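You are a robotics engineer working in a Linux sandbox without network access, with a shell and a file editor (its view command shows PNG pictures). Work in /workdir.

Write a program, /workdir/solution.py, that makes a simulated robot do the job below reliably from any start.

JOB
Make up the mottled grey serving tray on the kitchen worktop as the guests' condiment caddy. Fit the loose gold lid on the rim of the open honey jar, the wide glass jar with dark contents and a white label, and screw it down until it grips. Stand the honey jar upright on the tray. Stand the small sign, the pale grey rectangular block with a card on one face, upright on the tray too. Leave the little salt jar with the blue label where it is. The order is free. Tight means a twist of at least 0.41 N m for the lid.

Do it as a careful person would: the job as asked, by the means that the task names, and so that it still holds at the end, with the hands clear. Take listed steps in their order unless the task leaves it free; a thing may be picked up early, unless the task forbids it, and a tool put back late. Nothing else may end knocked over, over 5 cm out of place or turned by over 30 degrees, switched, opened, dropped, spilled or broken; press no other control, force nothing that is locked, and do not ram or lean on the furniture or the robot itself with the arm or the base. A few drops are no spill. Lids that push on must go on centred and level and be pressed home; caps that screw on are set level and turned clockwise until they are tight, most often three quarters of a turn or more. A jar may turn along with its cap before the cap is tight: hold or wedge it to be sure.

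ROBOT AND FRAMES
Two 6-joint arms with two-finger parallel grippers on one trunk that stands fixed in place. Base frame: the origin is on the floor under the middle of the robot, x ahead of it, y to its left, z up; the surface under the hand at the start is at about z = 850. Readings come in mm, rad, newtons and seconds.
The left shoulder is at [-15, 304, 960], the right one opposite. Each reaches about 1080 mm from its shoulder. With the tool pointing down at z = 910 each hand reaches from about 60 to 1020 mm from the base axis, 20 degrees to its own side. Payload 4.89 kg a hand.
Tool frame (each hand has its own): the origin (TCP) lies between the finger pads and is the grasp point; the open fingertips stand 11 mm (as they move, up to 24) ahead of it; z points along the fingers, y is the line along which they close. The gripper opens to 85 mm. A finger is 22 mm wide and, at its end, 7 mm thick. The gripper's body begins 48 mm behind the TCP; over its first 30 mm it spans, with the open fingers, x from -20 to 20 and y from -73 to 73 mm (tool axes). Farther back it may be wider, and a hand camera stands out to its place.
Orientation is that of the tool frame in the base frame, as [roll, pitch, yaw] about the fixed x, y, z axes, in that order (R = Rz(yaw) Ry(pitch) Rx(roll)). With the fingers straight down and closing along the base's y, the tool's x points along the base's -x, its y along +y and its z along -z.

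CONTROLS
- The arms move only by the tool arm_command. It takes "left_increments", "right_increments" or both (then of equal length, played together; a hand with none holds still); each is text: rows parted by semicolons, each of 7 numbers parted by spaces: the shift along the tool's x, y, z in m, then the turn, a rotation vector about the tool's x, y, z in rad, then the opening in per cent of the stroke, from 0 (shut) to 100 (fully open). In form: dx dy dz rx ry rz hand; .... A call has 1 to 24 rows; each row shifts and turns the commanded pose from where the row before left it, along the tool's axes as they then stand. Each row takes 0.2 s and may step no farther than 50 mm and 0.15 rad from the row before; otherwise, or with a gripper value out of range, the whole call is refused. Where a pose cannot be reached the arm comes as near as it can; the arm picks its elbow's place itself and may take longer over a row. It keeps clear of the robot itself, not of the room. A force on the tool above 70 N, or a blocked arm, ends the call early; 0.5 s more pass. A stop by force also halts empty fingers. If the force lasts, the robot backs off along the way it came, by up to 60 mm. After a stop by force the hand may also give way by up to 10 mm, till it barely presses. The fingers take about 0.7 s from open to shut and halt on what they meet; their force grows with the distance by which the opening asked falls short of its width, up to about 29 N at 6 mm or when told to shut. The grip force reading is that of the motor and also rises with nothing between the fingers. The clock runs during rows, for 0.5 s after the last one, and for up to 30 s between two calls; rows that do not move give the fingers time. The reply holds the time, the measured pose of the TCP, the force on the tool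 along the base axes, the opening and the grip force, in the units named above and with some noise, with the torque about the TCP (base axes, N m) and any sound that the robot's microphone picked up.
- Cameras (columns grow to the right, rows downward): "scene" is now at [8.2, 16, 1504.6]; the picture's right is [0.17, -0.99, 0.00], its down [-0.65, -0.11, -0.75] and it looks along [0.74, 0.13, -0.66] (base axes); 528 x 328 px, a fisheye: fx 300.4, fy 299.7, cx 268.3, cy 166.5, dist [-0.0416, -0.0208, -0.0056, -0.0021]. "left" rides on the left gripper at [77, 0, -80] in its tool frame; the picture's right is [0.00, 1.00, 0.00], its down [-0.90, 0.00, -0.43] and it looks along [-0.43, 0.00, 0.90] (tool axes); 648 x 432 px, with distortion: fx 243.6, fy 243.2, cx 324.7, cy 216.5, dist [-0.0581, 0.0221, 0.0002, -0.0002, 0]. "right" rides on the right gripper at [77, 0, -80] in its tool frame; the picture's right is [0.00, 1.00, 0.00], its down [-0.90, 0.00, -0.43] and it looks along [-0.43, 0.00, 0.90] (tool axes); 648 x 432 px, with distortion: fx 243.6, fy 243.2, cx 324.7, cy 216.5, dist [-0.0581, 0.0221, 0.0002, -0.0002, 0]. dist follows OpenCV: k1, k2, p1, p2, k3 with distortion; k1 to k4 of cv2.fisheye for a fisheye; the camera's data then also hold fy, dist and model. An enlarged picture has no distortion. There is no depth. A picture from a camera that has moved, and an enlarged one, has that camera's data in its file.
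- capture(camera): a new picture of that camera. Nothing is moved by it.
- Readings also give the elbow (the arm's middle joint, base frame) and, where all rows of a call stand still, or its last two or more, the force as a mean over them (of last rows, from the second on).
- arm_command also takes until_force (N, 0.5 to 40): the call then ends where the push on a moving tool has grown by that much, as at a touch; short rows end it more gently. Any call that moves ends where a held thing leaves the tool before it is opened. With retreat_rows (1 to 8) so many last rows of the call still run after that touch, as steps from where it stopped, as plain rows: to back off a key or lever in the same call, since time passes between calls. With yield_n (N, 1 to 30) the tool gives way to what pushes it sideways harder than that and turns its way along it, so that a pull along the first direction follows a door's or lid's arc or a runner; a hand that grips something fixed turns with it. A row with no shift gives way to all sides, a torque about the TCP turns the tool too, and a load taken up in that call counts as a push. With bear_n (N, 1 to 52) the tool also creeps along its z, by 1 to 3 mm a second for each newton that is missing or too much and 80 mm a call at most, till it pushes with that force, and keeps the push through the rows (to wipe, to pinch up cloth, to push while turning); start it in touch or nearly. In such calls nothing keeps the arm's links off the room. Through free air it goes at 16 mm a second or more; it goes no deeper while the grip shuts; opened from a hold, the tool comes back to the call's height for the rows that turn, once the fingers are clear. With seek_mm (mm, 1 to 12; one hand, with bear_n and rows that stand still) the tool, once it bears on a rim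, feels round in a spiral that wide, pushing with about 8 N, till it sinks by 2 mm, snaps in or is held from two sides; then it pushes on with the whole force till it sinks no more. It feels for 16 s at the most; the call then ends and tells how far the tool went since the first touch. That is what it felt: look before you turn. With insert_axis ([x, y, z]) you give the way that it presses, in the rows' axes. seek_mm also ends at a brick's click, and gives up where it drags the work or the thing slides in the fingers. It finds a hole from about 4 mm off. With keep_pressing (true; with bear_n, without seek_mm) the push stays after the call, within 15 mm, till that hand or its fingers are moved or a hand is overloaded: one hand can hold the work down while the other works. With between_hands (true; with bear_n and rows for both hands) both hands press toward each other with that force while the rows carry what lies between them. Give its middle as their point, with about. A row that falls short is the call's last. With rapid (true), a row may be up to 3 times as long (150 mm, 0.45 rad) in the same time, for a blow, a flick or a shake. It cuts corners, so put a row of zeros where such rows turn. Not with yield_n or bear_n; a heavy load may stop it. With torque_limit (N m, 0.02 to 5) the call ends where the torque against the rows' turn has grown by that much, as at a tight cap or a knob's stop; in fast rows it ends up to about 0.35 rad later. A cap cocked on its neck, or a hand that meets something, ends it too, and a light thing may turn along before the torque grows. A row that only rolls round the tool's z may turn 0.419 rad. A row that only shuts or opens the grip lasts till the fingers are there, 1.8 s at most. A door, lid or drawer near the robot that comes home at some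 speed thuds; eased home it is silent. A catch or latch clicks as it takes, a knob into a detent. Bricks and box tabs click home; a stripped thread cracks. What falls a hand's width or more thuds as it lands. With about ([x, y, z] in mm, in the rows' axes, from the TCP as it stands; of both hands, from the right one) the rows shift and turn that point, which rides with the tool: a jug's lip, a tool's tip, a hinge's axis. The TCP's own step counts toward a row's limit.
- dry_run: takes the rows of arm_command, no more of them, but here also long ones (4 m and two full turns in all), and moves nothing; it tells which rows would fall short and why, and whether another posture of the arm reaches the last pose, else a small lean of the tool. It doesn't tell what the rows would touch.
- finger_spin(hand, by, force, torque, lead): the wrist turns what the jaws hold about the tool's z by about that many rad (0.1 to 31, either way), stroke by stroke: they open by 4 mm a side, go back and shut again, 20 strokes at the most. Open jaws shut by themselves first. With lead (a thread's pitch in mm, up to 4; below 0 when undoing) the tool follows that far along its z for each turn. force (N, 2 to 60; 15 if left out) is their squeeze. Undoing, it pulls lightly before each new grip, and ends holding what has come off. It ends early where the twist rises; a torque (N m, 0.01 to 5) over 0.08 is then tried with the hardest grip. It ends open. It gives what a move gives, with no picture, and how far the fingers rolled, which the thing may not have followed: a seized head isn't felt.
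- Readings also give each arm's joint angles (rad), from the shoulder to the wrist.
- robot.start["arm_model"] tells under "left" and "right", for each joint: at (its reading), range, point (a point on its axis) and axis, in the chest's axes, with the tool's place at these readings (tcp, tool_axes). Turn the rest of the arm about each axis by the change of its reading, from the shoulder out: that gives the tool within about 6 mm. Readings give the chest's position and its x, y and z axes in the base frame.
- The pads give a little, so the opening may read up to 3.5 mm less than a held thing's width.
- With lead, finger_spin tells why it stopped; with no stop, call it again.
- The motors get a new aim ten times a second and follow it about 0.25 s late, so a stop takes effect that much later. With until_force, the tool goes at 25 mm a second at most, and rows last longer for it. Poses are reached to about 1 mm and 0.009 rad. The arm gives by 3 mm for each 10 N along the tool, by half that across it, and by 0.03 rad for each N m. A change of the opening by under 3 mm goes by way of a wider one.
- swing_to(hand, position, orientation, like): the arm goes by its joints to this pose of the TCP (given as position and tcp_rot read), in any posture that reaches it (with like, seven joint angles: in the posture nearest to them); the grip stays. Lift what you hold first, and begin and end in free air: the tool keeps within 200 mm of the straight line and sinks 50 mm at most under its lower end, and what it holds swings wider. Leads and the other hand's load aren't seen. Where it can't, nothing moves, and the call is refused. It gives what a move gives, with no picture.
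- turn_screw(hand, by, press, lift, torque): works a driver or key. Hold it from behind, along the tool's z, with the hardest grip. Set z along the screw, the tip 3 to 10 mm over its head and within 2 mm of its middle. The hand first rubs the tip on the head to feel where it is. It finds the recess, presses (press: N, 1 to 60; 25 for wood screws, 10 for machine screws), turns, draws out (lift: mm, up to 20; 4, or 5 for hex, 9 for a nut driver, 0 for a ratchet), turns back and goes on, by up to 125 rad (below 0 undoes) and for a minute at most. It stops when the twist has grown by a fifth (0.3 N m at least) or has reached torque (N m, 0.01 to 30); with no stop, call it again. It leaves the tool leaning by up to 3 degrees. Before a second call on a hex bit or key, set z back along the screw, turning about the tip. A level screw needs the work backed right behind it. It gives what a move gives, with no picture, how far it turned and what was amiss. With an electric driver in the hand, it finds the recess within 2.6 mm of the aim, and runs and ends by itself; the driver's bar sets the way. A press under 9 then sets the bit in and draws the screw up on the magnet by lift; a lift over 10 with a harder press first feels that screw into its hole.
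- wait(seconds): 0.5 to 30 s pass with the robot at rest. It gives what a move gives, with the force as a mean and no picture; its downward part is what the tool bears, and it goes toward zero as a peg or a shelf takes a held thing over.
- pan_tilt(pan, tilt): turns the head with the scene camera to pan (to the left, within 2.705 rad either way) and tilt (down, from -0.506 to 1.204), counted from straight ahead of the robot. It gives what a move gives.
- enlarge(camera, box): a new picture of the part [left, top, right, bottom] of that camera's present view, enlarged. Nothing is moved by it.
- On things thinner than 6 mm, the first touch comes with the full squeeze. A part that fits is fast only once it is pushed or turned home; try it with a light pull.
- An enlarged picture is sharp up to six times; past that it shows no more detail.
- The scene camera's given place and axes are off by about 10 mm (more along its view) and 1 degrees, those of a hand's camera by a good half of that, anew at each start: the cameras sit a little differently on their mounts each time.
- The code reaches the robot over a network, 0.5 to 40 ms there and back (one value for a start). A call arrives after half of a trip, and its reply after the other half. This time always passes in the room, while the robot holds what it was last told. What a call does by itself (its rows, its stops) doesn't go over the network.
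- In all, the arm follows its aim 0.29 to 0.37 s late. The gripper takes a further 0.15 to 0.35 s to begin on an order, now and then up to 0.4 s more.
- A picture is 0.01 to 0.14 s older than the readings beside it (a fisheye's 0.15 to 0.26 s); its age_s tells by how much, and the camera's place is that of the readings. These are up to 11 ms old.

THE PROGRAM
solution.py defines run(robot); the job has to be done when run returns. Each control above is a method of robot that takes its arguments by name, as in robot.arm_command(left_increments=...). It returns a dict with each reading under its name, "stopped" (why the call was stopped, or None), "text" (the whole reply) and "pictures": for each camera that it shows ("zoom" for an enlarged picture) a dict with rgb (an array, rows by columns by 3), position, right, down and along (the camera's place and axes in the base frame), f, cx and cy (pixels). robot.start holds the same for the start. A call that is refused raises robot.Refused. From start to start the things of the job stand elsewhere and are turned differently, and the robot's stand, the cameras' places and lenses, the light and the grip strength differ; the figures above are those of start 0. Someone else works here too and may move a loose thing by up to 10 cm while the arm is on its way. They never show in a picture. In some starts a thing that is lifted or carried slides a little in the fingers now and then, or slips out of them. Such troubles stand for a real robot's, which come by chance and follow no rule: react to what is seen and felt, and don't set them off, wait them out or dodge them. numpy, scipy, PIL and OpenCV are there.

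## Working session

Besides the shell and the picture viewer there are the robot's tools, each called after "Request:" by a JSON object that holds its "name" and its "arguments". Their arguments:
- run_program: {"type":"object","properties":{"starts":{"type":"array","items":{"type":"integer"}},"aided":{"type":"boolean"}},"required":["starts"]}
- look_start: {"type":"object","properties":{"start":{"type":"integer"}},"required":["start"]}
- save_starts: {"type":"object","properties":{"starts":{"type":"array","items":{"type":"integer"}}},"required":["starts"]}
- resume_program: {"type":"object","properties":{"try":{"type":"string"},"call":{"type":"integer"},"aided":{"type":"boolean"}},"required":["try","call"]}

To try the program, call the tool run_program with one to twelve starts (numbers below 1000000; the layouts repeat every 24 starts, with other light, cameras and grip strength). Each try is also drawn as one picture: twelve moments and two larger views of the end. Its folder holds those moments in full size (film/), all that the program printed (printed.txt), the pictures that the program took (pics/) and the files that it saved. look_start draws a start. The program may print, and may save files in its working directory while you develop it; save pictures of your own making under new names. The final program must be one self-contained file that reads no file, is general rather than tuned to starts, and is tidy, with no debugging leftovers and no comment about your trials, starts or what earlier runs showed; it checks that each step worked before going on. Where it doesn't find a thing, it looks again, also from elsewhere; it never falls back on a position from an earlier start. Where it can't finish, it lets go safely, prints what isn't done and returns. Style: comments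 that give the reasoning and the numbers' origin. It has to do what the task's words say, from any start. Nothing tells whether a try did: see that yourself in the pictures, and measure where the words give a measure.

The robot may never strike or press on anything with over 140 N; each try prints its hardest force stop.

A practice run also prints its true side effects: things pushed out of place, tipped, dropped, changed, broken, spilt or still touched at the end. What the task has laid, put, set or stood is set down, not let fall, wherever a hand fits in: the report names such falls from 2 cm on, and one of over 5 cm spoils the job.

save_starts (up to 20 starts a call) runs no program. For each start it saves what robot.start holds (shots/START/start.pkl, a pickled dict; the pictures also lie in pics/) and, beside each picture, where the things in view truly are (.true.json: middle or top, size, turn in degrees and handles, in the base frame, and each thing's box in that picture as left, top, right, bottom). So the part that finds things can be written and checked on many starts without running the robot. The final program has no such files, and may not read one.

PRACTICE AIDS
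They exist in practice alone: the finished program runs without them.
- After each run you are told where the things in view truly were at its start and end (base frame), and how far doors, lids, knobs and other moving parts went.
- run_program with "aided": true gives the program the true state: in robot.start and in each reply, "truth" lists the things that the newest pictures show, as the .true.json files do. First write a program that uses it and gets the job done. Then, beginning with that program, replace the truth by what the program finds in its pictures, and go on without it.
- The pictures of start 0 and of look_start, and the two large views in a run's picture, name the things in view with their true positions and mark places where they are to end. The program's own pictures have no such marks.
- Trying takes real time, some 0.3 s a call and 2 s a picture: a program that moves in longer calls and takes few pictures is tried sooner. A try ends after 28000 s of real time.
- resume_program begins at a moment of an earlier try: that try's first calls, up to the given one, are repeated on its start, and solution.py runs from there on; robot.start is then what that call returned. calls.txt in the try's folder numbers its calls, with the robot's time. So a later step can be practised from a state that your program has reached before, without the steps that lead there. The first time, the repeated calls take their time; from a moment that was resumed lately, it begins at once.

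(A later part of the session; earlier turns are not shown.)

Request:
{"name": "run_program", "arguments": {"starts": [0,1,2,3,4,6,16,21], "aided": true}}

```text
start 0: the program ran to its end; ended at 321 s after 180 calls; force stops 0; side effects: none; picture: runs/013_start0/film.png
truly, at the start (base frame, mm): breakfast honey jar middle [716.0, -174.0, 898.0], turned -50.0 degrees; serving tray middle [1052.0, -221.0, 858.0], turned -42.0 degrees; wifi sign middle [903.0, -2.0, 907.0], turned -78.0 degrees; lid middle [615.0, -290.0, 857.0], turned -45.0 degrees; salt jar middle [748.0, -341.0, 892.0], turned -45.0 degrees
truly, at the end (base frame, mm): breakfast honey jar middle [997.0, -348.0, 902.0], turned -101.0 degrees; serving tray middle [1052.0, -221.0, 858.0], turned -42.0 degrees; wifi sign middle [984.0, -228.0, 911.0], turned -119.0 degrees; scouring paste tub middle [646.0, -808.0, 899.0], turned -115.0 degrees; kitchen tap spout middle [431.0, -919.0, 1146.0], turned to 0.0 degrees (shut 0.0, open 60.0); washing-up liquid bottle middle [577.0, -887.0, 940.0], turned -115.0 degrees; back right burner knob middle [325.0, 502.0, 760.0], turned to 0.0 degrees (shut 0.0, open 160.0); front right burner knob middle [368.0, 460.0, 760.0], turned to 0.0 degrees (shut 0.0, open 160.0); glass hob lid middle [637.0, 963.0, 1175.0], turned to 90.0 degrees (shut 0.0, open 90.0); oven dial middle [155.0, 672.0, 760.0], turned to 0.0 degrees (shut 0.0, open 190.0); kitchen tap lever middle [452.0, -1024.0, 925.0], turned to -0.0 degrees (shut 0.0, open 40.0); salt jar middle [748.0, -341.0, 892.0], turned -45.0 degrees
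truly, parts that move: back right burner knob turns from 0 (shut) to 160 (open) degrees: 0 at the start, 0 to 0 on the way, 0 at the end; back left burner knob turns from 0 (shut) to 160 (open) degrees: 0 at the start, 0 to 0 on the way, 0 at the end; front right burner knob turns from 0 (shut) to 160 (open) degrees: 0 at the start, 0 to 0 on the way, 0 at the end; front left burner knob turns from 0 (shut) to 160 (open) degrees: 0 at the start, 0 to 0 on the way, 0 at the end; oven timer turns from 0 (shut) to 200 (open) degrees: 0 at the start, 0 to 0 on the way, 0 at the end; glass hob lid turns from 0 (shut) to 90 (open) degrees: 90 at the start, 90 to 90 on the way, 90 at the end; oven dial turns from 0 (shut) to 190 (open) degrees: 0 at the start, 0 to 0 on the way, 0 at the end; kitchen tap spout turns from 0 (shut) to 60 (open) degrees: 0 at the start, 0 to 0 on the way, 0 at the end
  888.5] F [ 0.4  0.4 -0.1] M [-0.01, 0.01, -0.02] gap 85.1 
[ 225.4]    twist 0.405 heading -62.9 F [ 2.8 -1.1 -0.4] rel 201.0
[ 230.6]    twist 0.435 heading -64.9 F [ 4.2 -0.1 -0.9] rel 199.0
[ 235.7]    twist 0.510 heading -66.7 F [ 3.5 -0.1  1.1] rel 197.0
[ 240.9]    twist 0.525 heading -67.4 F [ 4.2 -1.   0.6] rel 196.0
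[ 246.1]    twist 0.535 heading -68.1 F [ 1.4 -0.8 -0.5] rel 196.0
[ 251.2]    twist 0.568 heading -68.6 F [ 0.9 -0.7 -0.4] rel 195.0
[ 251.2]   wring -> 0.5650000000000001 {'lid': ([716.0, -176.0, 943.0], 94.0, 0), 'jar': ([716.0, -176.0, 898.0], -101.0, 0), 'sign': ([984.0, -228.0, 911.0], -119.0, 0)}
[ 270.4]    swi l  at [ 459.9  419.9 1094.9] F [-0.2  0.1  0.6] M [0.03, -0.03, 0.03] gap 85.3 
[ 272.5]   tighten -> None {'lid': ([717.0, -176.0, 943.0], 95.0, 0), 'jar': ([717.0, -176.0, 898.0], -100.0, 0), 'sign': ([984.0, -228.0, 911.0], -119.0, 0)}
[ 272.5] stand_on_tray jar 
[ 279.7]  fol#21 r: sign 0.61/w0.61 (0.3,-0.5,-2d ±8) | jar 0.61 (-0.3,-0.1 ±1)
[ 279.7] take jar right tilt -40 ahead 0 heading -120 [ 716.7 -176.1  920.3]
[ 288.1]    arm r {'until_force': 5.0} at [ 716.8 -175.7  918.9] F [-0.3 -0.8 -0.6] M [0.05, -0.01, -0.02] gap 85.2 
[ 291.1]   took: gap 68.5 grip force 29.3 ahead -0.1 height 71.2
[ 292.4]    TRUTH moved lid [718.0, -176.0, 943.0] -> [717.0, -177.0, 977.0] yaw 94.0 94.0
[ 296.4]    TRUTH moved lid [717.0, -177.0, 977.0] -> [890.0, -365.0, 978.0] yaw 94.0 94.0
[ 298.4]    TRUTH moved lid [890.0, -365.0, 978.0] -> [996.0, -349.0, 976.0] yaw 94.0 94.0
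[ 299.5]  fol#22 r: tray 0.38 (-0.7,-1.0,-1d ±7)
[ 301.8]  fol#23 s: tray 0.90 (-0.9,-1.0,-1d ±7) | salt 0.65 (0.6,-0.7 ±5) | sign 0.64/w0.64 (0.3,-0.5,-2d ±7)
[ 301.8] set_down [ 996.4 -348.1  924.3]
[ 306.8]    TRUTH moved lid [996.0, -349.0, 976.0] -> [997.0, -348.0, 947.0] yaw 94.0 94.0
[ 306.8]    arm r {'until_force': 5.0} at [ 996.7 -348.1  925. ] F [ 0.3 -0.4 -1.8] M [0.03, -0.07, 0.04] gap 68.5 ose now lies on the row's line, as far along as the tool got
[ 310.4]   set_down -> None {'lid': ([997.0, -348.0, 947.0], 94.0, 0), 'jar': ([997.0, -348.0, 902.0], -101.0, 0), 'sign': ([984.0, -228.0, 911.0], -119.0, 0)}
[ 311.4]  fol#24 r: tray 0.84 (-0.4,-1.3,-1d ±6) | sign 0.71/w0.71 (0.5,-0.6,-1d ±7) | jar 0.68 (-0.4,-0.2 ±9)
[ 311.4] last_look 
[ 318.3]  fol#25 s: tray 0.96 (-0.5,-1.3,-1d ±6) | salt 0.70 (0.7,-0.8 ±5) | sign 0.76/w0.76 (0.5,-0.6,-1d ±6) | jar 0.56/w0.56 (-0.3,-0.3 ±8)
[ 318.3] make_safe 
Done.
[ 320.9] END cpu 27s views 25

start 1: the program ran to its end; ended at 299 s after 178 calls; force stops 0; side effects: none; picture: runs/013_start1/film.png
truly, at the start (base frame, mm): breakfast honey jar middle [700.0, -341.0, 898.0], turned -58.0 degrees; serving tray middle [994.0, -244.0, 858.0], turned -40.0 degrees; wifi sign middle [808.0, -106.0, 907.0], turned -177.0 degrees; salt jar middle [704.0, -449.0, 892.0], turned -45.0 degrees; lid middle [615.0, -290.0, 857.0], turned -45.0 degrees
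truly, at the end (base frame, mm): breakfast honey jar middle [877.0, -312.0, 902.0], turned -138.0 degrees; serving tray middle [994.0, -244.0, 858.0], turned -40.0 degrees; wifi sign middle [977.0, -241.0, 911.0], turned -180.0 degrees; lid middle [577.0, -887.0, 1019.0], turned -115.0 degrees; scouring paste tub middle [646.0, -808.0, 899.0], turned -115.0 degrees; kitchen tap spout middle [431.0, -919.0, 1146.0], turned to 0.0 degrees (shut 0.0, open 60.0); washing-up liquid bottle middle [577.0, -887.0, 940.0], turned -115.0 degrees; back right burner knob middle [325.0, 502.0, 760.0], turned to 0.0 degrees (shut 0.0, open 160.0); front right burner knob middle [368.0, 460.0, 760.0], turned to 0.0 degrees (shut 0.0, open 160.0); salt jar middle [704.0, -449.0, 892.0], turned -45.0 degrees; oven timer middle [198.0, 630.0, 760.0], turned to 0.0 degrees (shut 0.0, open 200.0); glass hob lid middle [637.0, 963.0, 1175.0], turned to 90.0 degrees (shut 0.0, open 90.0); kitchen tap lever middle [452.0, -1024.0, 925.0], turned to -0.0 degrees (shut 0.0, open 40.0); oven dial middle [155.0, 672.0, 760.0], turned to 0.0 degrees (shut 0.0, open 190.0)
truly, parts that move: back right burner knob turns from 0 (shut) to 160 (open) degrees: 0 at the start, 0 to 0 on the way, 0 at the end; back left burner knob turns from 0 (shut) to 160 (open) degrees: 0 at the start, 0 to 0 on the way, 0 at the end; front right burner knob turns from 0 (shut) to 160 (open) degrees: 0 at the start, 0 to 0 on the way, 0 at the end; front left burner knob turns from 0 (shut) to 160 (open) degrees: 0 at the start, 0 to 0 on the way, 0 at the end; oven timer turns from 0 (shut) to 200 (open) degrees: 0 at the start, 0 to 0 on the way, 0 at the end; glass hob lid turns from 0 (shut) to 90 (open) degrees: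 90 at the start, 90 to 90 on the way, 90 at the end; kitchen tap spout turns from 0 (shut) to 60 (open) degrees: 0 at the start, 0 to 0 on the way, 0 at the end; oven dial turns from 0 (shut) to 190 (open) degrees: 0 at the start, 0 to 0 on the way, 0 at the end
l 271.0
[ 194.7]    twist 0.417 heading -40.2 F [ 0.  -0.3  2.9] rel 268.0
[ 200.0]    twist 0.355 heading -42.1 F [ 3.7 -2.6 -0.1] rel 266.0
[ 205.2]    twist 0.393 heading -44.7 F [1.2 1.8 0. ] rel 265.0
[ 210.5]    twist 0.470 heading -46.5 F [3.  2.2 0. ] rel 264.0
[ 215.7]    twist 0.438 heading -47.8 F [2.5 1.7 0.1] rel 263.0
[ 221.0]    twist 0.500 heading -49.6 F [2.4 1.4 2.7] rel 262.0
[ 226.2]    twist 0.475 heading -50.3 F [3.2 2.3 2.9] rel 262.0
[ 231.5]    twist 0.562 heading -51.7 F [1.9 1.5 2.4] rel 262.0
[ 231.5]   wring -> 0.56 {'lid': ([700.0, -341.0, 943.0], 153.0, 0), 'jar': ([700.0, -341.0, 898.0], -109.0, 0), 'sign': ([977.0, -241.0, 911.0], -180.0, 0)}
[ 252.8]    swi l  at [ 460.4  420.1 1095.3] F [ 0.2 -0.2 -0.7] M [0.0, 0.02, 0.0] gap 85.0 
[ 254.9]   tighten -> None {'lid': ([701.0, -340.0, 943.0], 155.0, 0), 'jar': ([701.0, -340.0, 898.0], -107.0, 0), 'sign': ([977.0, -241.0, 911.0], -180.0, 0)}
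[ 254.9] stand_on_tray jar 
[ 261.0]  fol#18 r: tray 0.94 (0.6,1.7,-1d ±6) | salt 0.86 (-0.9,0.5 ±4) | sign 0.67 (0.4,0.2,-0d ±8) | jar 0.76 (-2.0,-0.3 ±1)
[ 261.0] take jar right tilt -15 ahead 0 heading -135 [ 699.  -340.3  914.6]
[ 269.0]    arm r {'until_force': 5.0} at [ 697.6 -339.1  913.9] F [-0.1  0.   0.7] M [0.03, -0.01, -0.01] gap 85.4 
[ 272.3]   took: gap 69.7 grip force 31.5 ahead -0.3 height 63.7
[ 273.6]    TRUTH moved lid [701.0, -340.0, 943.0] -> [699.0, -340.0, 978.0] yaw 155.0 155.0
[ 276.5]    TRUTH moved lid [699.0, -340.0, 978.0] -> [875.0, -309.0, 978.0] yaw 155.0 125.0
[ 277.6]  fol#19 r: tray 0.73 (0.4,1.7,-1d ±5)
[ 280.0]  fol#20 s: tray 0.91 (0.4,1.7,-1d ±5) | salt 0.09 (-0.9,0.5 ±4) | sign 0.51/w0.51 (0.4,0.2,-0d ±8)
[ 280.0] set_down [ 875.4 -311.   918.6]
[ 285.3]    TRUTH moved lid [875.0, -309.0, 978.0] -> [877.0, -312.0, 947.0] yaw 125.0 124.0
[ 285.3]    arm r {'until_force': 5.0} at [ 876.  -312.5  918. ] F [-0.1  0.6 -2.1] M [0.01, -0.03, 0.0] gap 69.7 ose now lies on the row's line, as far along as the tool got
[ 288.8]   set_down -> None {'lid': ([877.0, -312.0, 947.0], 124.0, 0), 'jar': ([877.0, -312.0, 902.0], -138.0, 0), 'sign': ([977.0, -241.0, 911.0], -180.0, 0)}
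[ 289.8]  fol#21 r: tray 0.94 (0.5,1.7,-1d ±5) | sign 0.81 (0.3,-0.1,0d ±7) | jar 0.71 (-1.3,0.4 ±8)
[ 289.8] last_look 
[ 295.9]  fol#22 s: tray 0.91 (0.3,1.6,-1d ±5) | salt 0.43/w0.43 (-0.8,0.6 ±4) | sign 0.53/w0.53 (0.3,-0.1,0d ±7) | jar 0.54/w0.54 (-1.2,0.1 ±7)
[ 295.9] make_safe 
Done.
[ 298.5] END cpu 24s views 22

start 2: the program ran to its end; ended at 348 s after 216 calls; force stops 0; side effects: none; picture: runs/013_start2/film.png
truly, at the start (base frame, mm): breakfast honey jar middle [858.0, -177.0, 898.0], turned -36.0 degrees; serving tray middle [1072.0, -257.0, 858.0], turned 128.0 degrees; wifi sign middle [916.0, -23.0, 907.0], turned -107.0 degrees; lid middle [651.0, -325.0, 857.0], turned -45.0 degrees; salt jar middle [783.0, -376.0, 892.0], turned -45.0 degrees
truly, at the end (base frame, mm): breakfast honey jar middle [944.0, -300.0, 902.0], turned -98.0 degrees; serving tray middle [1072.0, -257.0, 858.0], turned 128.0 degrees; wifi sign middle [1027.0, -314.0, 911.0], turned -135.0 degrees; back left burner knob middle [318.0, 509.0, 760.0], turned to 0.0 degrees (shut 0.0, open 160.0); back right burner knob middle [361.0, 467.0, 760.0], turned to 0.0 degrees (shut 0.0, open 160.0); lid middle [612.0, -923.0, 1019.0], turned -115.0 degrees; kitchen tap spout middle [466.0, -954.0, 1146.0], turned to 0.0 degrees (shut 0.0, open 60.0); scouring paste tub middle [681.0, -844.0, 899.0], turned -115.0 degrees; front right burner knob middle [403.0, 424.0, 760.0], turned to 0.0 degrees (shut 0.0, open 160.0); washing-up liquid bottle middle [612.0, -923.0, 940.0], turned -115.0 degrees; glass hob lid middle [672.0, 927.0, 1175.0], turned to 90.0 degrees (shut 0.0, open 90.0); salt jar middle [783.0, -376.0, 892.0], turned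 -45.0 degrees
truly, parts that move: back left burner knob turns from 0 (shut) to 160 (open) degrees: 0 at the start, 0 to 0 on the way, 0 at the end; back right burner knob turns from 0 (shut) to 160 (open) degrees: 0 at the start, 0 to 0 on the way, 0 at the end; front left burner knob turns from 0 (shut) to 160 (open) degrees: 0 at the start, 0 to 0 on the way, 0 at the end; front right burner knob turns from 0 (shut) to 160 (open) degrees: 0 at the start, 0 to 0 on the way, 0 at the end; oven timer turns from 0 (shut) to 200 (open) degrees: 0 at the start, 0 to 0 on the way, 0 at the end; oven dial turns from 0 (shut) to 190 (open) degrees: 0 at the start, 0 to 0 on the way, 0 at the end; glass hob lid turns from 0 (shut) to 90 (open) degrees: 90 at the start, 90 to 90 on the way, 90 at the end; kitchen tap spout turns from 0 (shut) to 60 (open) degrees: 0 at the start, 0 to 0 on the way, 0 at the end
3 3.7] rel 326.0
[ 242.2]    twist 0.410 heading -38.6 F [0.4 2.4 4.1] rel 325.0
[ 247.3]    twist 0.438 heading -40.4 F [0.3 3.1 3.5] rel 325.0
[ 252.5]    twist 0.455 heading -41.6 F [0.5 0.8 3.4] rel 324.0
[ 257.6]    twist 0.470 heading -43.2 F [0.1 0.7 3.6] rel 323.0
[ 262.7]    twist 0.480 heading -44.5 F [-0.1  0.6 -0.5] rel 322.0
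[ 267.9]    twist 0.427 heading -45.6 F [0.8 2.7 0.3] rel 322.0
[ 273.0]    twist 0.540 heading -47.0 F [1.5 0.4 0.4] rel 321.0
[ 278.1]    twist 0.530 heading -47.6 F [1.2 1.6 0.3] rel 320.0
[ 283.2]    twist 0.562 heading -48.2 F [3.2 0.5 0.6] rel 320.0
[ 283.2]   wring -> 0.5725 {'lid': ([857.0, -176.0, 943.0], -124.0, 1), 'jar': ([857.0, -176.0, 898.0], -84.0, 0), 'sign': ([1027.0, -314.0, 911.0], -135.0, 0)}
[ 303.1]    swi l  at [ 460.1  419.5 1095.6] F [0.  0.5 0.4] M [0.01, 0.01, 0.0] gap 85.0 
[ 305.2]   tighten -> None {'lid': ([858.0, -176.0, 943.0], -123.0, 0), 'jar': ([858.0, -176.0, 898.0], -83.0, 0), 'sign': ([1027.0, -314.0, 911.0], -135.0, 0)}
[ 305.2] stand_on_tray jar 
[ 311.7]  fol#21 r: tray 0.97 (0.8,0.9,-0d ±6) | salt 0.71 (-0.0,-0.3 ±4) | jar 0.73 (-1.2,-0.5 ±1)
[ 311.7] take jar right tilt -15 ahead 0 heading -180 [ 856.8 -176.5  914.6]
[ 319.2]    arm r {'until_force': 5.0} at [ 857.  -176.6  915.2] F [0.3 0.3 0.1] M [0.02, -0.04, -0.02] gap 85.3 
[ 321.4]   took: gap 69.1 grip force 25.9 ahead -0.2 height 65.6
[ 322.7]    TRUTH moved lid [858.0, -176.0, 943.0] -> [858.0, -176.0, 976.0] yaw -123.0 -123.0
[ 325.4]    TRUTH moved lid [858.0, -176.0, 976.0] -> [944.0, -301.0, 976.0] yaw -123.0 -138.0
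[ 326.4]  fol#22 r: tray 0.69/w0.68 (1.0,1.2,0d ±5)
[ 329.0]  fol#23 s: tray 0.95 (0.9,1.0,0d ±5)
[ 329.0] set_down [ 942.6 -300.6  918.6]
[ 333.6]    TRUTH moved lid [944.0, -301.0, 976.0] -> [944.0, -300.0, 947.0] yaw -138.0 -138.0
[ 333.6]    arm r {'until_force': 5.0} at [ 943.4 -300.   919.7] F [-0.9 -0.9 -1.2] M [0.02, 0.01, -0.02] gap 69.1 ose now lies on the row's line, as far along as the tool got
[ 337.0]   set_down -> None {'lid': ([944.0, -300.0, 947.0], -138.0, 0), 'jar': ([944.0, -300.0, 902.0], -98.0, 0), 'sign': ([1027.0, -314.0, 911.0], -135.0, 0)}
[ 338.0]  fol#24 r: tray 0.93 (0.8,1.3,0d ±5) | salt 0.36 (0.1,-0.1 ±4) | sign 0.83 (-0.1,-0.9,-1d ±7) | jar 0.41 (-1.0,0.0 ±8)
[ 338.0] last_look 
[ 345.8]  fol#25 s: tray 0.94 (0.8,1.2,0d ±5) | salt 0.67 (0.1,-0.2 ±4) | sign 0.70 (-0.2,-0.8,-1d ±6) | jar 0.25 (-1.0,0.0 ±8)
[ 345.8] make_safe 
Done.
[ 348.1] END cpu 22s views 25

start 3: the program ran to its end; ended at 333 s after 190 calls; force stops 0; side effects: none; picture: runs/013_start3/film.png
truly, at the start (base frame, mm): breakfast honey jar middle [890.0, -155.0, 898.0], turned -154.0 degrees; serving tray middle [1078.0, -272.0, 858.0], turned -41.0 degrees; wifi sign middle [952.0, 31.0, 907.0], turned -171.0 degrees; lid middle [651.0, -254.0, 857.0], turned -45.0 degrees; salt jar middle [818.0, -270.0, 892.0], turned -45.0 degrees
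truly, at the end (base frame, mm): breakfast honey jar middle [1041.0, -384.0, 902.0], turned 154.0 degrees; serving tray middle [1078.0, -272.0, 858.0], turned -41.0 degrees; wifi sign middle [1047.0, -287.0, 911.0], turned 179.0 degrees; kitchen tap spout middle [467.0, -883.0, 1146.0], turned to 0.0 degrees (shut 0.0, open 60.0); lid middle [612.0, -852.0, 1019.0], turned -115.0 degrees; washing-up liquid bottle middle [612.0, -852.0, 940.0], turned -115.0 degrees; scouring paste tub middle [681.0, -773.0, 899.0], turned -115.0 degrees; back right burner knob middle [361.0, 538.0, 760.0], turned to 0.0 degrees (shut 0.0, open 160.0); front right burner knob middle [403.0, 495.0, 760.0], turned to 0.0 degrees (shut 0.0, open 160.0); kitchen tap lever middle [488.0, -989.0, 925.0], turned to -0.0 degrees (shut 0.0, open 40.0); oven dial middle [191.0, 707.0, 760.0], turned to 0.0 degrees (shut 0.0, open 190.0)
truly, parts that move: back right burner knob turns from 0 (shut) to 160 (open) degrees: 0 at the start, 0 to 0 on the way, 0 at the end; back left burner knob turns from 0 (shut) to 160 (open) degrees: 0 at the start, 0 to 0 on the way, 0 at the end; front right burner knob turns from 0 (shut) to 160 (open) degrees: 0 at the start, 0 to 0 on the way, 0 at the end; front left burner knob turns from 0 (shut) to 160 (open) degrees: 0 at the start, 0 to 0 on the way, 0 at the end; oven timer turns from 0 (shut) to 200 (open) degrees: 0 at the start, 0 to 0 on the way, 0 at the end; oven dial turns from 0 (shut) to 190 (open) degrees: 0 at the start, 0 to 0 on the way, 0 at the end; kitchen tap spout turns from 0 (shut) to 60 (open) degrees: 0 at the start, 0 to 0 on the way, 0 at the end; kitchen tap lever turns from 0 (shut) to 40 (open) degrees: -0 at the start,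 -0 to -0 on the way, -0 at the end
eading -51.5 F [-0.6 -0.1  0. ] rel 19.0
[ 238.9]    twist 0.400 heading -54.2 F [-2.3 -0.4 -0.5] rel 17.0
[ 244.1]    twist 0.485 heading -56.1 F [-1.9 -1.   0.4] rel 16.0
[ 249.3]    twist 0.467 heading -57.0 F [-2.4 -0.9  0.4] rel 16.0
[ 254.5]    twist 0.390 heading -58.5 F [-3.1 -0.3 -0.1] rel 15.0
[ 259.7]    twist 0.360 heading -60.7 F [-2.9 -1.2  0.7] rel 14.0
[ 264.9]    twist 0.490 heading -62.8 F [-4.6  0.2 -0.3] rel 13.0
[ 264.9]   wring -> 0.4975 {'lid': ([835.0, -120.0, 943.0], 166.0, 1), 'jar': ([835.0, -120.0, 898.0], 153.0, 1), 'sign': ([1047.0, -287.0, 911.0], 179.0, 0)}
[ 284.4]    swi l  at [ 460.6  419.1 1095.3] F [-0.2 -0.3  0.8] M [-0.01, 0.02, 0.01] gap 85.2 
[ 286.5]   tighten -> None {'lid': ([834.0, -120.0, 943.0], 167.0, 0), 'jar': ([834.0, -120.0, 898.0], 154.0, 0), 'sign': ([1047.0, -287.0, 911.0], 179.0, 0)}
[ 286.5] stand_on_tray jar 
[ 293.4]  fol#22 r: tray 0.18 (-0.3,0.7,0d ±8) | salt 0.69 (0.5,-0.9 ±4) | sign 0.75/w0.75 (0.7,-0.7,0d ±8) | jar 0.63 (0.5,-0.3 ±1)
[ 293.4] take jar right tilt -40 ahead 0 heading -135 [ 834.5 -120.3  920.3]
[ 300.7]    arm r {'until_force': 5.0} at [ 834.  -120.7  920.8] F [ 0.2 -0.1 -0.8] M [-0.01, -0.01, -0.02] gap 85.2 
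[ 302.9]   took: gap 68.2 grip force 40.4 ahead 0.6 height 70.7
[ 304.1]    TRUTH moved lid [835.0, -120.0, 943.0] -> [835.0, -119.0, 977.0] yaw 167.0 167.0
[ 308.0]    TRUTH moved lid [835.0, -119.0, 977.0] -> [934.0, -358.0, 975.0] yaw 167.0 167.0
[ 310.3]    TRUTH moved lid [934.0, -358.0, 975.0] -> [1042.0, -381.0, 976.0] yaw 167.0 167.0
[ 311.4]  fol#23 r: 
[ 313.7]  fol#24 s: tray 0.84 (-0.6,0.8,0d ±8) | salt 0.50/w0.50 (0.5,-0.9 ±4) | sign 0.64/w0.64 (0.8,-0.5,0d ±8)
[ 313.7] set_down [1040.2 -384.1  924.3]
[ 318.8]    TRUTH moved lid [1041.0, -381.0, 976.0] -> [1041.0, -385.0, 947.0] yaw 167.0 167.0
[ 318.8]    arm r {'until_force': 5.0} at [1040.2 -385.   925. ] F [-0.2 -0.3 -3.1] M [-0.03, 0.0, 0.0] gap 68.2 ose now lies on the row's line, as far along as the tool got
[ 322.4]   set_down -> None {'lid': ([1041.0, -384.0, 947.0], 167.0, 0), 'jar': ([1041.0, -384.0, 902.0], 154.0, 0), 'sign': ([1047.0, -287.0, 911.0], 179.0, 0)}
[ 323.4]  fol#25 r: tray 0.68 (-0.6,0.7,0d ±6) | sign 0.56/w0.56 (0.8,-0.5,0d ±8) | jar 0.61 (-0.3,0.2 ±9)
[ 323.4] last_look 
[ 330.3]  fol#26 s: tray 0.85 (-0.6,0.4,0d ±6) | salt 0.51/w0.51 (0.6,-0.9 ±3) | sign 0.62/w0.62 (0.5,-0.5,0d ±8) | jar 0.51/w0.51 (-0.0,0.7 ±8)
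[ 330.3] make_safe 
Done.
[ 333.0] END cpu 26s views 26

start 4: the program ran to its end; ended at 306 s after 187 calls; force stops 0; side effects: none; picture: runs/013_start4/film.png
truly, at the start (base frame, mm): breakfast honey jar middle [803.0, -129.0, 898.0], turned -20.0 degrees; serving tray middle [1042.0, -329.0, 858.0], turned 143.0 degrees; wifi sign middle [949.0, -39.0, 907.0], turned -130.0 degrees; lid middle [686.0, -290.0, 857.0], turned -45.0 degrees; salt jar middle [717.0, -391.0, 892.0], turned -45.0 degrees
truly, at the end (base frame, mm): breakfast honey jar middle [955.0, -399.0, 902.0], turned -84.0 degrees; serving tray middle [1042.0, -329.0, 858.0], turned 143.0 degrees; wifi sign middle [1027.0, -276.0, 911.0], turned -135.0 degrees; back left burner knob middle [353.0, 545.0, 760.0], turned to 0.0 degrees (shut 0.0, open 160.0); kitchen tap spout middle [502.0, -919.0, 1146.0], turned to 0.0 degrees (shut 0.0, open 60.0); back right burner knob middle [396.0, 502.0, 760.0], turned to 0.0 degrees (shut 0.0, open 160.0); lid middle [647.0, -887.0, 1019.0], turned -115.0 degrees; front right burner knob middle [438.0, 460.0, 760.0], turned to 0.0 degrees (shut 0.0, open 160.0); washing-up liquid bottle middle [647.0, -887.0, 940.0], turned -115.0 degrees; scouring paste tub middle [717.0, -808.0, 899.0], turned -115.0 degrees; salt jar middle [717.0, -391.0, 892.0], turned -45.0 degrees; kitchen tap lever middle [523.0, -1024.0, 925.0], turned to -0.0 degrees (shut 0.0, open 40.0); glass hob lid middle [707.0, 963.0, 1175.0], turned to 90.0 degrees (shut 0.0, open 90.0)
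truly, parts that move: back left burner knob turns from 0 (shut) to 160 (open) degrees: 0 at the start, 0 to 0 on the way, 0 at the end; back right burner knob turns from 0 (shut) to 160 (open) degrees: 0 at the start, 0 to 0 on the way, 0 at the end; front left burner knob turns from 0 (shut) to 160 (open) degrees: 0 at the start, 0 to 0 on the way, 0 at the end; front right burner knob turns from 0 (shut) to 160 (open) degrees: 0 at the start, 0 to 0 on the way, 0 at the end; oven timer turns from 0 (shut) to 200 (open) degrees: 0 at the start, 0 to 0 on the way, 0 at the end; oven dial turns from 0 (shut) to 190 (open) degrees: 0 at the start, 0 to 0 on the way, 0 at the end; glass hob lid turns from 0 (shut) to 90 (open) degrees: 90 at the start, 90 to 90 on the way, 90 at the end; kitchen tap spout turns from 0 (shut) to 60 (open) degrees: 0 at the start, 0 to 0 on the way, 0 at the end
[ 199.7]    twist 0.358 heading -53.3 F [3.1 1.1 1.8] rel 7.0
[ 204.8]    twist 0.407 heading -55.7 F [1.4 2.3 2.2] rel 7.0
[ 209.9]    twist 0.355 heading -57.7 F [2.  2.7 0.9] rel 5.0
[ 215.1]    twist 0.428 heading -60.3 F [1.4 2.3 2.5] rel 4.0
[ 220.2]    twist 0.510 heading -62.1 F [2.2 3.  1.5] rel 4.0
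[ 225.3]    twist 0.470 heading -62.9 F [1.1 2.3 3.5] rel 4.0
[ 230.4]    twist 0.505 heading -64.2 F [2.8 1.9 1. ] rel 4.0
[ 235.6]    twist 0.515 heading -65.2 F [3.1 3.1 1.6] rel 4.0
[ 240.7]    twist 0.412 heading -66.0 F [1.2 1.2 1.5] rel 3.0
[ 240.7]   wring -> 0.5099999999999999 {'lid': ([804.0, -130.0, 943.0], -67.0, 0), 'jar': ([804.0, -130.0, 898.0], -70.0, 0), 'sign': ([1027.0, -276.0, 911.0], -135.0, 0)}
[ 259.3]    swi l  at [ 460.2  420.5 1095.1] F [ 0.7 -0.2  0.5] M [-0.01, 0.01, -0.03] gap 85.0 
[ 261.4]   tighten -> None {'lid': ([804.0, -130.0, 943.0], -66.0, 0), 'jar': ([804.0, -130.0, 898.0], -69.0, 0), 'sign': ([1027.0, -276.0, 911.0], -135.0, 0)}
[ 261.4] stand_on_tray jar 
[ 268.1]  fol#19 r: sign 0.71/w0.71 (-0.3,-0.2,-2d ±7) | jar 0.76 (-0.5,-0.1 ±1)
[ 268.1] take jar right tilt -28 ahead 0 heading -150 [ 803.5 -130.1  918.4]
[ 274.9]    arm r {'until_force': 5.0} at [ 803.9 -131.4  918.5] F [-1.1 -0.6  0.2] M [0.02, 0.02, 0.03] gap 85.4 
[ 278.0]   took: gap 68.8 grip force 29.8 ahead 0.3 height 68.3
[ 279.3]    TRUTH moved lid [804.0, -130.0, 943.0] -> [805.0, -129.0, 977.0] yaw -66.0 -66.0
[ 283.8]    TRUTH moved lid [805.0, -129.0, 977.0] -> [955.0, -398.0, 979.0] yaw -66.0 -81.0
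[ 284.8]  fol#20 r: tray 0.41 (0.8,0.3,0d ±7)
[ 287.2]  fol#21 s: tray 0.93 (0.5,0.4,0d ±7) | salt 0.64 (0.3,-0.7 ±5) | sign 0.71/w0.71 (-0.1,-0.2,-1d ±7)
[ 287.2] set_down [ 953.2 -399.3  922.4]
[ 292.5]    TRUTH moved lid [955.0, -398.0, 979.0] -> [955.0, -399.0, 947.0] yaw -81.0 -81.0
[ 292.5]    arm r {'until_force': 5.0} at [ 953.6 -399.   922.3] F [-0.1 -0.1 -2.2] M [0.1, -0.02, 0.01] gap 68.8 ose now lies on the row's line, as far along as the tool got
[ 295.9]   set_down -> None {'lid': ([955.0, -399.0, 947.0], -81.0, 0), 'jar': ([955.0, -399.0, 902.0], -84.0, 0), 'sign': ([1027.0, -276.0, 911.0], -135.0, 0)}
[ 296.9]  fol#22 r: tray 0.84 (0.5,0.4,0d ±6) | sign 0.55 (-0.1,-0.2,-1d ±7) | jar 0.72 (-1.1,0.1 ±8)
[ 296.9] last_look 
[ 302.9]  fol#23 s: tray 0.95 (0.5,0.5,0d ±6) | salt 0.54/w0.54 (0.3,-0.8 ±5) | sign 0.73/w0.72 (-0.2,-0.2,-1d ±7) | jar 0.59/w0.59 (-0.8,0.2 ±8)
[ 302.9] make_safe 
Done.
[ 305.5] END cpu 23s views 23

start 6: the program ran to its end; ended at 385 s after 184 calls; force stops 0; side effects: none; picture: runs/013_start6/film.png
truly, at the start (base frame, mm): breakfast honey jar middle [834.0, -68.0, 898.0], turned -137.0 degrees; serving tray middle [1069.0, -229.0, 858.0], turned -47.0 degrees; wifi sign middle [981.0, 47.0, 907.0], turned -12.0 degrees; lid middle [651.0, -254.0, 857.0], turned -45.0 degrees; salt jar middle [779.0, -309.0, 892.0], turned -45.0 degrees
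truly, at the end (base frame, mm): breakfast honey jar middle [1019.0, -214.0, 902.0], turned 157.0 degrees; serving tray middle [1069.0, -229.0, 858.0], turned -47.0 degrees; wifi sign middle [981.0, 47.0, 907.0], turned -12.0 degrees; kitchen tap spout middle [467.0, -883.0, 1146.0], turned to 0.0 degrees (shut 0.0, open 60.0); washing-up liquid bottle middle [612.0, -852.0, 940.0], turned -115.0 degrees; scouring paste tub middle [681.0, -773.0, 899.0], turned -115.0 degrees; back right burner knob middle [361.0, 538.0, 760.0], turned to 0.0 degrees (shut 0.0, open 160.0); back left burner knob middle [318.0, 580.0, 760.0], turned to 0.0 degrees (shut 0.0, open 160.0); front right burner knob middle [403.0, 495.0, 760.0], turned to 0.0 degrees (shut 0.0, open 160.0); kitchen tap lever middle [488.0, -989.0, 925.0], turned to -0.0 degrees (shut 0.0, open 40.0); oven dial middle [191.0, 707.0, 760.0], turned to 0.0 degrees (shut 0.0, open 190.0)
truly, parts that move: back right burner knob turns from 0 (shut) to 160 (open) degrees: 0 at the start, 0 to 0 on the way, 0 at the end; back left burner knob turns from 0 (shut) to 160 (open) degrees: 0 at the start, 0 to 0 on the way, 0 at the end; front right burner knob turns from 0 (shut) to 160 (open) degrees: 0 at the start, 0 to 0 on the way, 0 at the end; front left burner knob turns from 0 (shut) to 160 (open) degrees: 0 at the start, 0 to 0 on the way, 0 at the end; oven timer turns from 0 (shut) to 200 (open) degrees: 0 at the start, 0 to 0 on the way, 0 at the end; oven dial turns from 0 (shut) to 190 (open) degrees: 0 at the start, 0 to 0 on the way, 0 at the end; kitchen tap spout turns from 0 (shut) to 60 (open) degrees: 0 at the start, 0 to 0 on the way, 0 at the end; kitchen tap lever turns from 0 (shut) to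 40 (open) degrees: -0 at the start, -0 to -0 on the way, -0 at the end
 259.7] tighten 
[ 267.3]  fol#26 r: sign 0.23 (-0.1,0.7,-0d ±5) | jar 0.87 (0.2,-1.0 ±1)
[ 267.3]   pinpoint jar 0.2,-1.0 ±0.7 cam [ 1.6 -1.5 -1.3  0.2 -0.2  0. ]
Setback: no clear way for the right hand.
[ 267.3] make_safe 
[ 276.4] tighten 
[ 284.0]  fol#27 r: sign 0.26 (-0.1,0.7,-0d ±5) | jar 0.87 (0.2,-1.0 ±1)
[ 284.0]   pinpoint jar 0.3,-1.0 ±0.6 cam [ 1.7 -1.4 -1.3  0.2 -0.2 -0. ]
Setback: no clear way for the right hand.
[ 284.0] make_safe 
[ 293.3] tighten 
[ 300.9]  fol#28 r: sign 0.26 (-0.2,0.7,-0d ±5) | jar 0.87 (0.3,-1.0 ±1)
[ 300.9]   pinpoint jar 0.3,-1.0 ±0.6 cam [ 1.7 -1.4 -1.4  0.2 -0.2 -0. ]
Setback: no clear way for the right hand.
[ 300.9] make_safe 
[ 310.1] tighten 
[ 317.6]  fol#29 r: sign 0.25 (-0.2,0.7,-0d ±5) | jar 0.84 (0.3,-1.0 ±1)
[ 317.6]   pinpoint jar 0.3,-1.0 ±0.6 cam [ 1.7 -1.4 -1.4  0.2 -0.2 -0. ]
Setback: no clear way for the right hand.
[ 317.6] make_safe 
[ 327.1] tighten 
[ 334.8]  fol#30 r: sign 0.26 (-0.2,0.7,-0d ±5) | jar 0.87 (0.3,-1.0 ±1)
[ 334.8]   pinpoint jar 0.2,-0.9 ±0.6 cam [ 1.7 -1.3 -1.4  0.2 -0.2 -0. ]
Setback: no clear way for the right hand.
[ 334.8] make_safe 
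[ 343.8] stand_on_tray jar 
[ 351.4]  fol#31 r: tray 0.68 (2.4,3.8,0d ±9) | sign 0.85 (-0.0,0.5,-0d ±5) | jar 0.61 (0.2,-0.9 ±1)
[ 351.4] take jar right tilt -28 ahead 0 heading -150 [833.2 -68.9 918.4]
[ 358.4]    arm r {'until_force': 5.0} at [831.5 -70.  917.7] F [0.9 0.5 0.4] M [0.01, 0.03, -0.02] gap 85.0 
[ 361.6]   took: gap 69.2 grip force 20.4 ahead -1.5 height 69.0
[ 362.8]    TRUTH moved lid [834.0, -69.0, 943.0] -> [832.0, -69.0, 976.0] yaw 173.0 173.0
[ 366.6]    TRUTH moved lid [832.0, -69.0, 976.0] -> [1018.0, -214.0, 976.0] yaw 173.0 158.0
[ 367.6]  fol#32 r: 
[ 369.9]  fol#33 s: tray 0.98 (2.1,3.2,0d ±8) | sign 0.91 (-0.0,0.6,-0d ±5)
[ 369.9] set_down [1018.6 -213.2  922.4]
[ 374.5]    TRUTH moved lid [1017.0, -214.0, 976.0] -> [1019.0, -214.0, 947.0] yaw 158.0 158.0
[ 374.5]    arm r {'until_force': 5.0} at [1019.8 -213.7  923.3] F [-1.8  0.3 -1.5] M [0.01, 0.01, -0.01] gap 69.2 ose now lies on the row's line, as far along as the tool got
[ 377.8]   set_down -> None {'lid': ([1019.0, -214.0, 947.0], 158.0, 0), 'jar': ([1019.0, -214.0, 902.0], 157.0, 0), 'sign': ([981.0, 47.0, 907.0], -12.0, 0)}
[ 378.9]  fol#34 r: tray 0.86 (2.5,3.3,-0d ±7) | sign 0.86 (-0.1,0.6,-0d ±5) | jar 0.70 (-1.4,0.3 ±8)
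[ 378.9] make_safe 
Not done: the sign is not on the tray; the lid is not tight.
[ 385.4] END cpu 42s views 34

start 16: the program ran to its end; ended at 451 s after 243 calls; force stops 0; side effects: none; picture: runs/013_start16/film.png
truly, at the start (base frame, mm): breakfast honey jar middle [694.0, 412.0, 898.0], turned -65.0 degrees; serving tray middle [896.0, 480.0, 858.0], turned 3.0 degrees; wifi sign middle [606.0, 566.0, 907.0], turned 59.0 degrees
truly, at the end (base frame, mm): breakfast honey jar middle [857.0, 368.0, 902.0], turned -104.0 degrees; serving tray middle [896.0, 480.0, 858.0], turned 3.0 degrees; wifi sign middle [880.0, 507.0, 911.0], turned 45.0 degrees
truly, parts that move: lighter trigger slides from 0 (shut) to 3 (open) mm: -0 at the start, -0 to -0 on the way, -0 at the end; pan cupboard door turns from 0 (shut) to 88 (open) degrees: 0 at the start, 0 to 0 on the way, 0 at the end; kitchen tap spout turns from 0 (shut) to 60 (open) degrees: 0 at the start, 0 to 0 on the way, 0 at the end
ding 73.0 F [-0.5 -0.6  0.3] rel 347.0
[ 349.7]    twist 0.400 heading 69.9 F [1.1 1.  0.2] rel 346.0
[ 354.8]    twist 0.412 heading 67.4 F [-0.5 -0.6  0. ] rel 344.0
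[ 360.0]    twist 0.385 heading 65.5 F [-1.   0.4  0.3] rel 344.0
[ 365.2]    twist 0.520 heading 63.6 F [-0.2  0.   0.7] rel 343.0
[ 370.3]    twist 0.528 heading 62.8 F [ 0.4 -0.4  0.4] rel 342.0
[ 375.5]    twist 0.472 heading 61.7 F [0.  0.  0.5] rel 342.0
[ 380.6]    twist 0.427 heading 60.3 F [0.1 0.2 1.1] rel 342.0
[ 385.8]    twist 0.492 heading 58.5 F [1.8 0.4 0.1] rel 342.0
[ 385.8]   wring -> 0.5200000000000001 {'lid': ([689.0, 402.0, 943.0], -123.0, 0), 'jar': ([689.0, 402.0, 898.0], -105.0, 0), 'sign': ([880.0, 507.0, 911.0], 45.0, 0)}
[ 406.3]    swi r  at [ 460.2 -420.1 1095.3] F [-0.2  0.6  0.5] M [0.02, 0.0, -0.02] gap 84.9 
[ 408.4]   tighten -> None {'lid': ([689.0, 402.0, 943.0], -122.0, 0), 'jar': ([689.0, 402.0, 898.0], -104.0, 0), 'sign': ([880.0, 507.0, 911.0], 45.0, 0)}
[ 408.4] stand_on_tray jar 
[ 415.4]  fol#26 l: tray 0.90 (-1.8,0.4,1d ±7) | salt 0.07 (0.3,-0.5 ±6) | sign 0.71/w0.70 (1.0,-2.2,-3d ±8) | jar 0.74 (-0.2,-0.2 ±1)
[ 415.4] take jar left tilt -15 ahead 0 heading -135 [688.8 401.8 914.6]
[ 422.6]    arm l {'until_force': 5.0} at [688.3 402.4 915.3] F [-0.6  0.6  0. ] M [0.01, -0.05, 0.01] gap 85.0 
[ 425.7]   took: gap 69.8 grip force 28.8 ahead -0.7 height 65.3
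[ 427.0]    TRUTH moved lid [690.0, 402.0, 943.0] -> [689.0, 400.0, 976.0] yaw -122.0 -122.0
[ 429.9]    TRUTH moved lid [689.0, 400.0, 976.0] -> [856.0, 367.0, 976.0] yaw -122.0 -122.0
[ 430.9]  fol#27 l: tray 0.64 (-1.9,0.6,1d ±7)
[ 433.3]  fol#28 s: tray 0.29 (-1.9,0.6,1d ±7) | salt 0.24/w0.24 (0.3,-0.4 ±6)
[ 433.3] set_down [856.1 367.8 918.6]
[ 438.2]    TRUTH moved lid [856.0, 367.0, 976.0] -> [857.0, 368.0, 947.0] yaw -122.0 -122.0
[ 438.2]    arm l {'until_force': 5.0} at [856.8 368.  919.4] F [-1.4 -0.3 -3.8] M [0.03, -0.04, 0.0] gap 69.8 ose now lies on the row's line, as far along as the tool got
[ 441.6]   set_down -> None {'lid': ([857.0, 368.0, 947.0], -122.0, 0), 'jar': ([857.0, 368.0, 902.0], -104.0, 0), 'sign': ([880.0, 507.0, 911.0], 45.0, 0)}
[ 442.6]  fol#29 l: tray 0.92 (-1.9,0.7,0d ±6) | sign 0.81 (0.6,-1.8,-2d ±7) | jar 0.74 (-1.0,-0.4 ±8)
[ 442.6] last_look 
[ 448.5]  fol#30 s: tray 0.81 (-1.9,0.8,0d ±6) | salt 0.25/w0.25 (0.2,-0.4 ±6) | sign 0.57/w0.57 (0.6,-1.8,-2d ±7) | jar 0.58/w0.58 (-1.0,-0.2 ±7)
[ 448.5] make_safe 
Done.
[ 451.2] END cpu 39s views 30

start 21: the program ran to its end; ended at 252 s after 145 calls; force stops 0; side effects: none; picture: runs/013_start21/film.png
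truly, at the start (base frame, mm): breakfast honey jar middle [604.0, 360.0, 898.0], turned -127.0 degrees; serving tray middle [874.0, 493.0, 858.0], turned 7.0 degrees; wifi sign middle [598.0, 476.0, 907.0], turned -14.0 degrees; lid middle [590.0, 230.0, 857.0], turned 0.0 degrees
truly, at the end (base frame, mm): breakfast honey jar middle [725.0, 287.0, 898.0], turned -123.0 degrees; serving tray middle [889.0, 499.0, 858.0], turned 9.0 degrees; wifi sign middle [879.0, 451.0, 911.0], turned -14.0 degrees; gas lighter middle [407.0, 885.0, 860.0], turned -100.0 degrees
truly, parts that move: lighter trigger slides from 0 (shut) to 3 (open) mm: -0 at the start, -0 to -0 on the way, -0 at the end; pan cupboard door turns from 0 (shut) to 88 (open) degrees: 0 at the start, 0 to 0 on the way, 0 at the end; kitchen tap spout turns from 0 (shut) to 60 (open) degrees: 0 at the start, 0 to 0 on the way, 0 at the end
5.2 
[ 145.0]    swi r  at [ 609.8 -241.4 1095.5] F [-0.8 -0.5  0.3] M [0.01, -0.02, 0.02] gap 85.3 
[ 151.0]  fol#15 r: tray 0.64/w0.64 (0.0,2.2,-0d ±6) | sign 0.60/w0.60 (0.8,-0.9,3d ±6) | jar 0.62 (0.1,-0.6 ±1)
[ 158.1]    arm r {'until_force': 5.0} at [604.6 362.  887.6] F [ 0.  -0.5  0.1] M [-0.01, 0.02, -0.01] gap 85.3 
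[ 166.5]    twist 0.272 heading 105.1 F [0.5 0.2 2.6] rel 267.0
[ 171.6]    twist 0.395 heading 102.3 F [ 0.7 -0.6  2.6] rel 265.0
[ 176.7]    twist 0.432 heading 100.5 F [ 1.1 -0.6  2.5] rel 263.0
[ 181.8]    twist 0.495 heading 98.9 F [ 0.4  0.  -0.1] rel 262.0
[ 186.9]    twist 0.508 heading 98.1 F [ 0.2 -0.5  0.9] rel 261.0
[ 192.0]    twist 0.535 heading 97.5 F [-0.3 -0.6 -0.8] rel 260.0
[ 197.1]    twist 0.552 heading 96.6 F [ 0.3 -0.2 -0.9] rel 259.0
[ 197.1]   wring -> 0.565 {'lid': ([606.0, 360.0, 943.0], 81.0, 0), 'jar': ([606.0, 360.0, 898.0], -178.0, 0), 'sign': ([863.0, 445.0, 911.0], -16.0, 0)}
[ 216.4]    swi r  at [ 460.1 -420.  1095.1] F [ 0.2  0.2 -0.1] M [-0.01, 0.02, 0.0] gap 85.1 
[ 218.5]   tighten -> None {'lid': ([606.0, 361.0, 943.0], 83.0, 0), 'jar': ([606.0, 361.0, 898.0], -177.0, 0), 'sign': ([863.0, 445.0, 911.0], -16.0, 0)}
[ 218.5] stand_on_tray jar 
[ 226.3]  fol#16 l: tray 0.95 (0.1,1.9,-0d ±5) | salt 0.70 (1.2,0.4 ±5) | jar 0.66 (0.1,-0.5 ±1)
[ 226.3] take jar left tilt -15 ahead 0 heading -120 [606.1 360.5 914.6]
[ 232.9]    arm l {'until_force': 5.0} at [606.6 361.1 916.2] F [-1.5  0.   0.2] M [-0.01, 0.0, -0.01] gap 85.0 
[ 236.1]   took: gap 69.6 grip force 43.0 ahead 0.1 height 63.0
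[ 237.6]    TRUTH moved lid [607.0, 360.0, 943.0] -> [607.0, 360.0, 979.0] yaw 82.0 82.0
[ 241.1]    TRUTH moved tray [874.0, 493.0, 858.0] -> [889.0, 499.0, 858.0] yaw 7.0 9.0
[ 241.1]    TRUTH moved sign [863.0, 445.0, 911.0] -> [879.0, 451.0, 911.0] yaw -16.0 -14.0
[ 241.1]    TRUTH moved lid [607.0, 360.0, 979.0] -> [725.0, 275.0, 945.0] yaw 82.0 -149.0
[ 241.1]    arm l {} at [826.8 357.  951.7] F [-0.9 -0.2  0.7] M [-0.02, -0.07, -0.01] gap 0.0 ng left the tool; the commanded pose is now the measured one
Setback: the left hand stopped 19 mm short: stopped in row 15 (left hand): the held thing left the tool; the commanded pose is now the measured one.
[ 241.1] make_safe 
[ 243.0]    TRUTH moved jar [721.0, 280.0, 901.0] -> [725.0, 287.0, 898.0] yaw -49.0 -123.0
[ 243.0]    TRUTH moved lid [725.0, 275.0, 945.0] -> [725.0, 287.0, 943.0] yaw -149.0 137.0
[ 250.1] make_safe 
Done.
[ 251.9] END cpu 30s views 16
```

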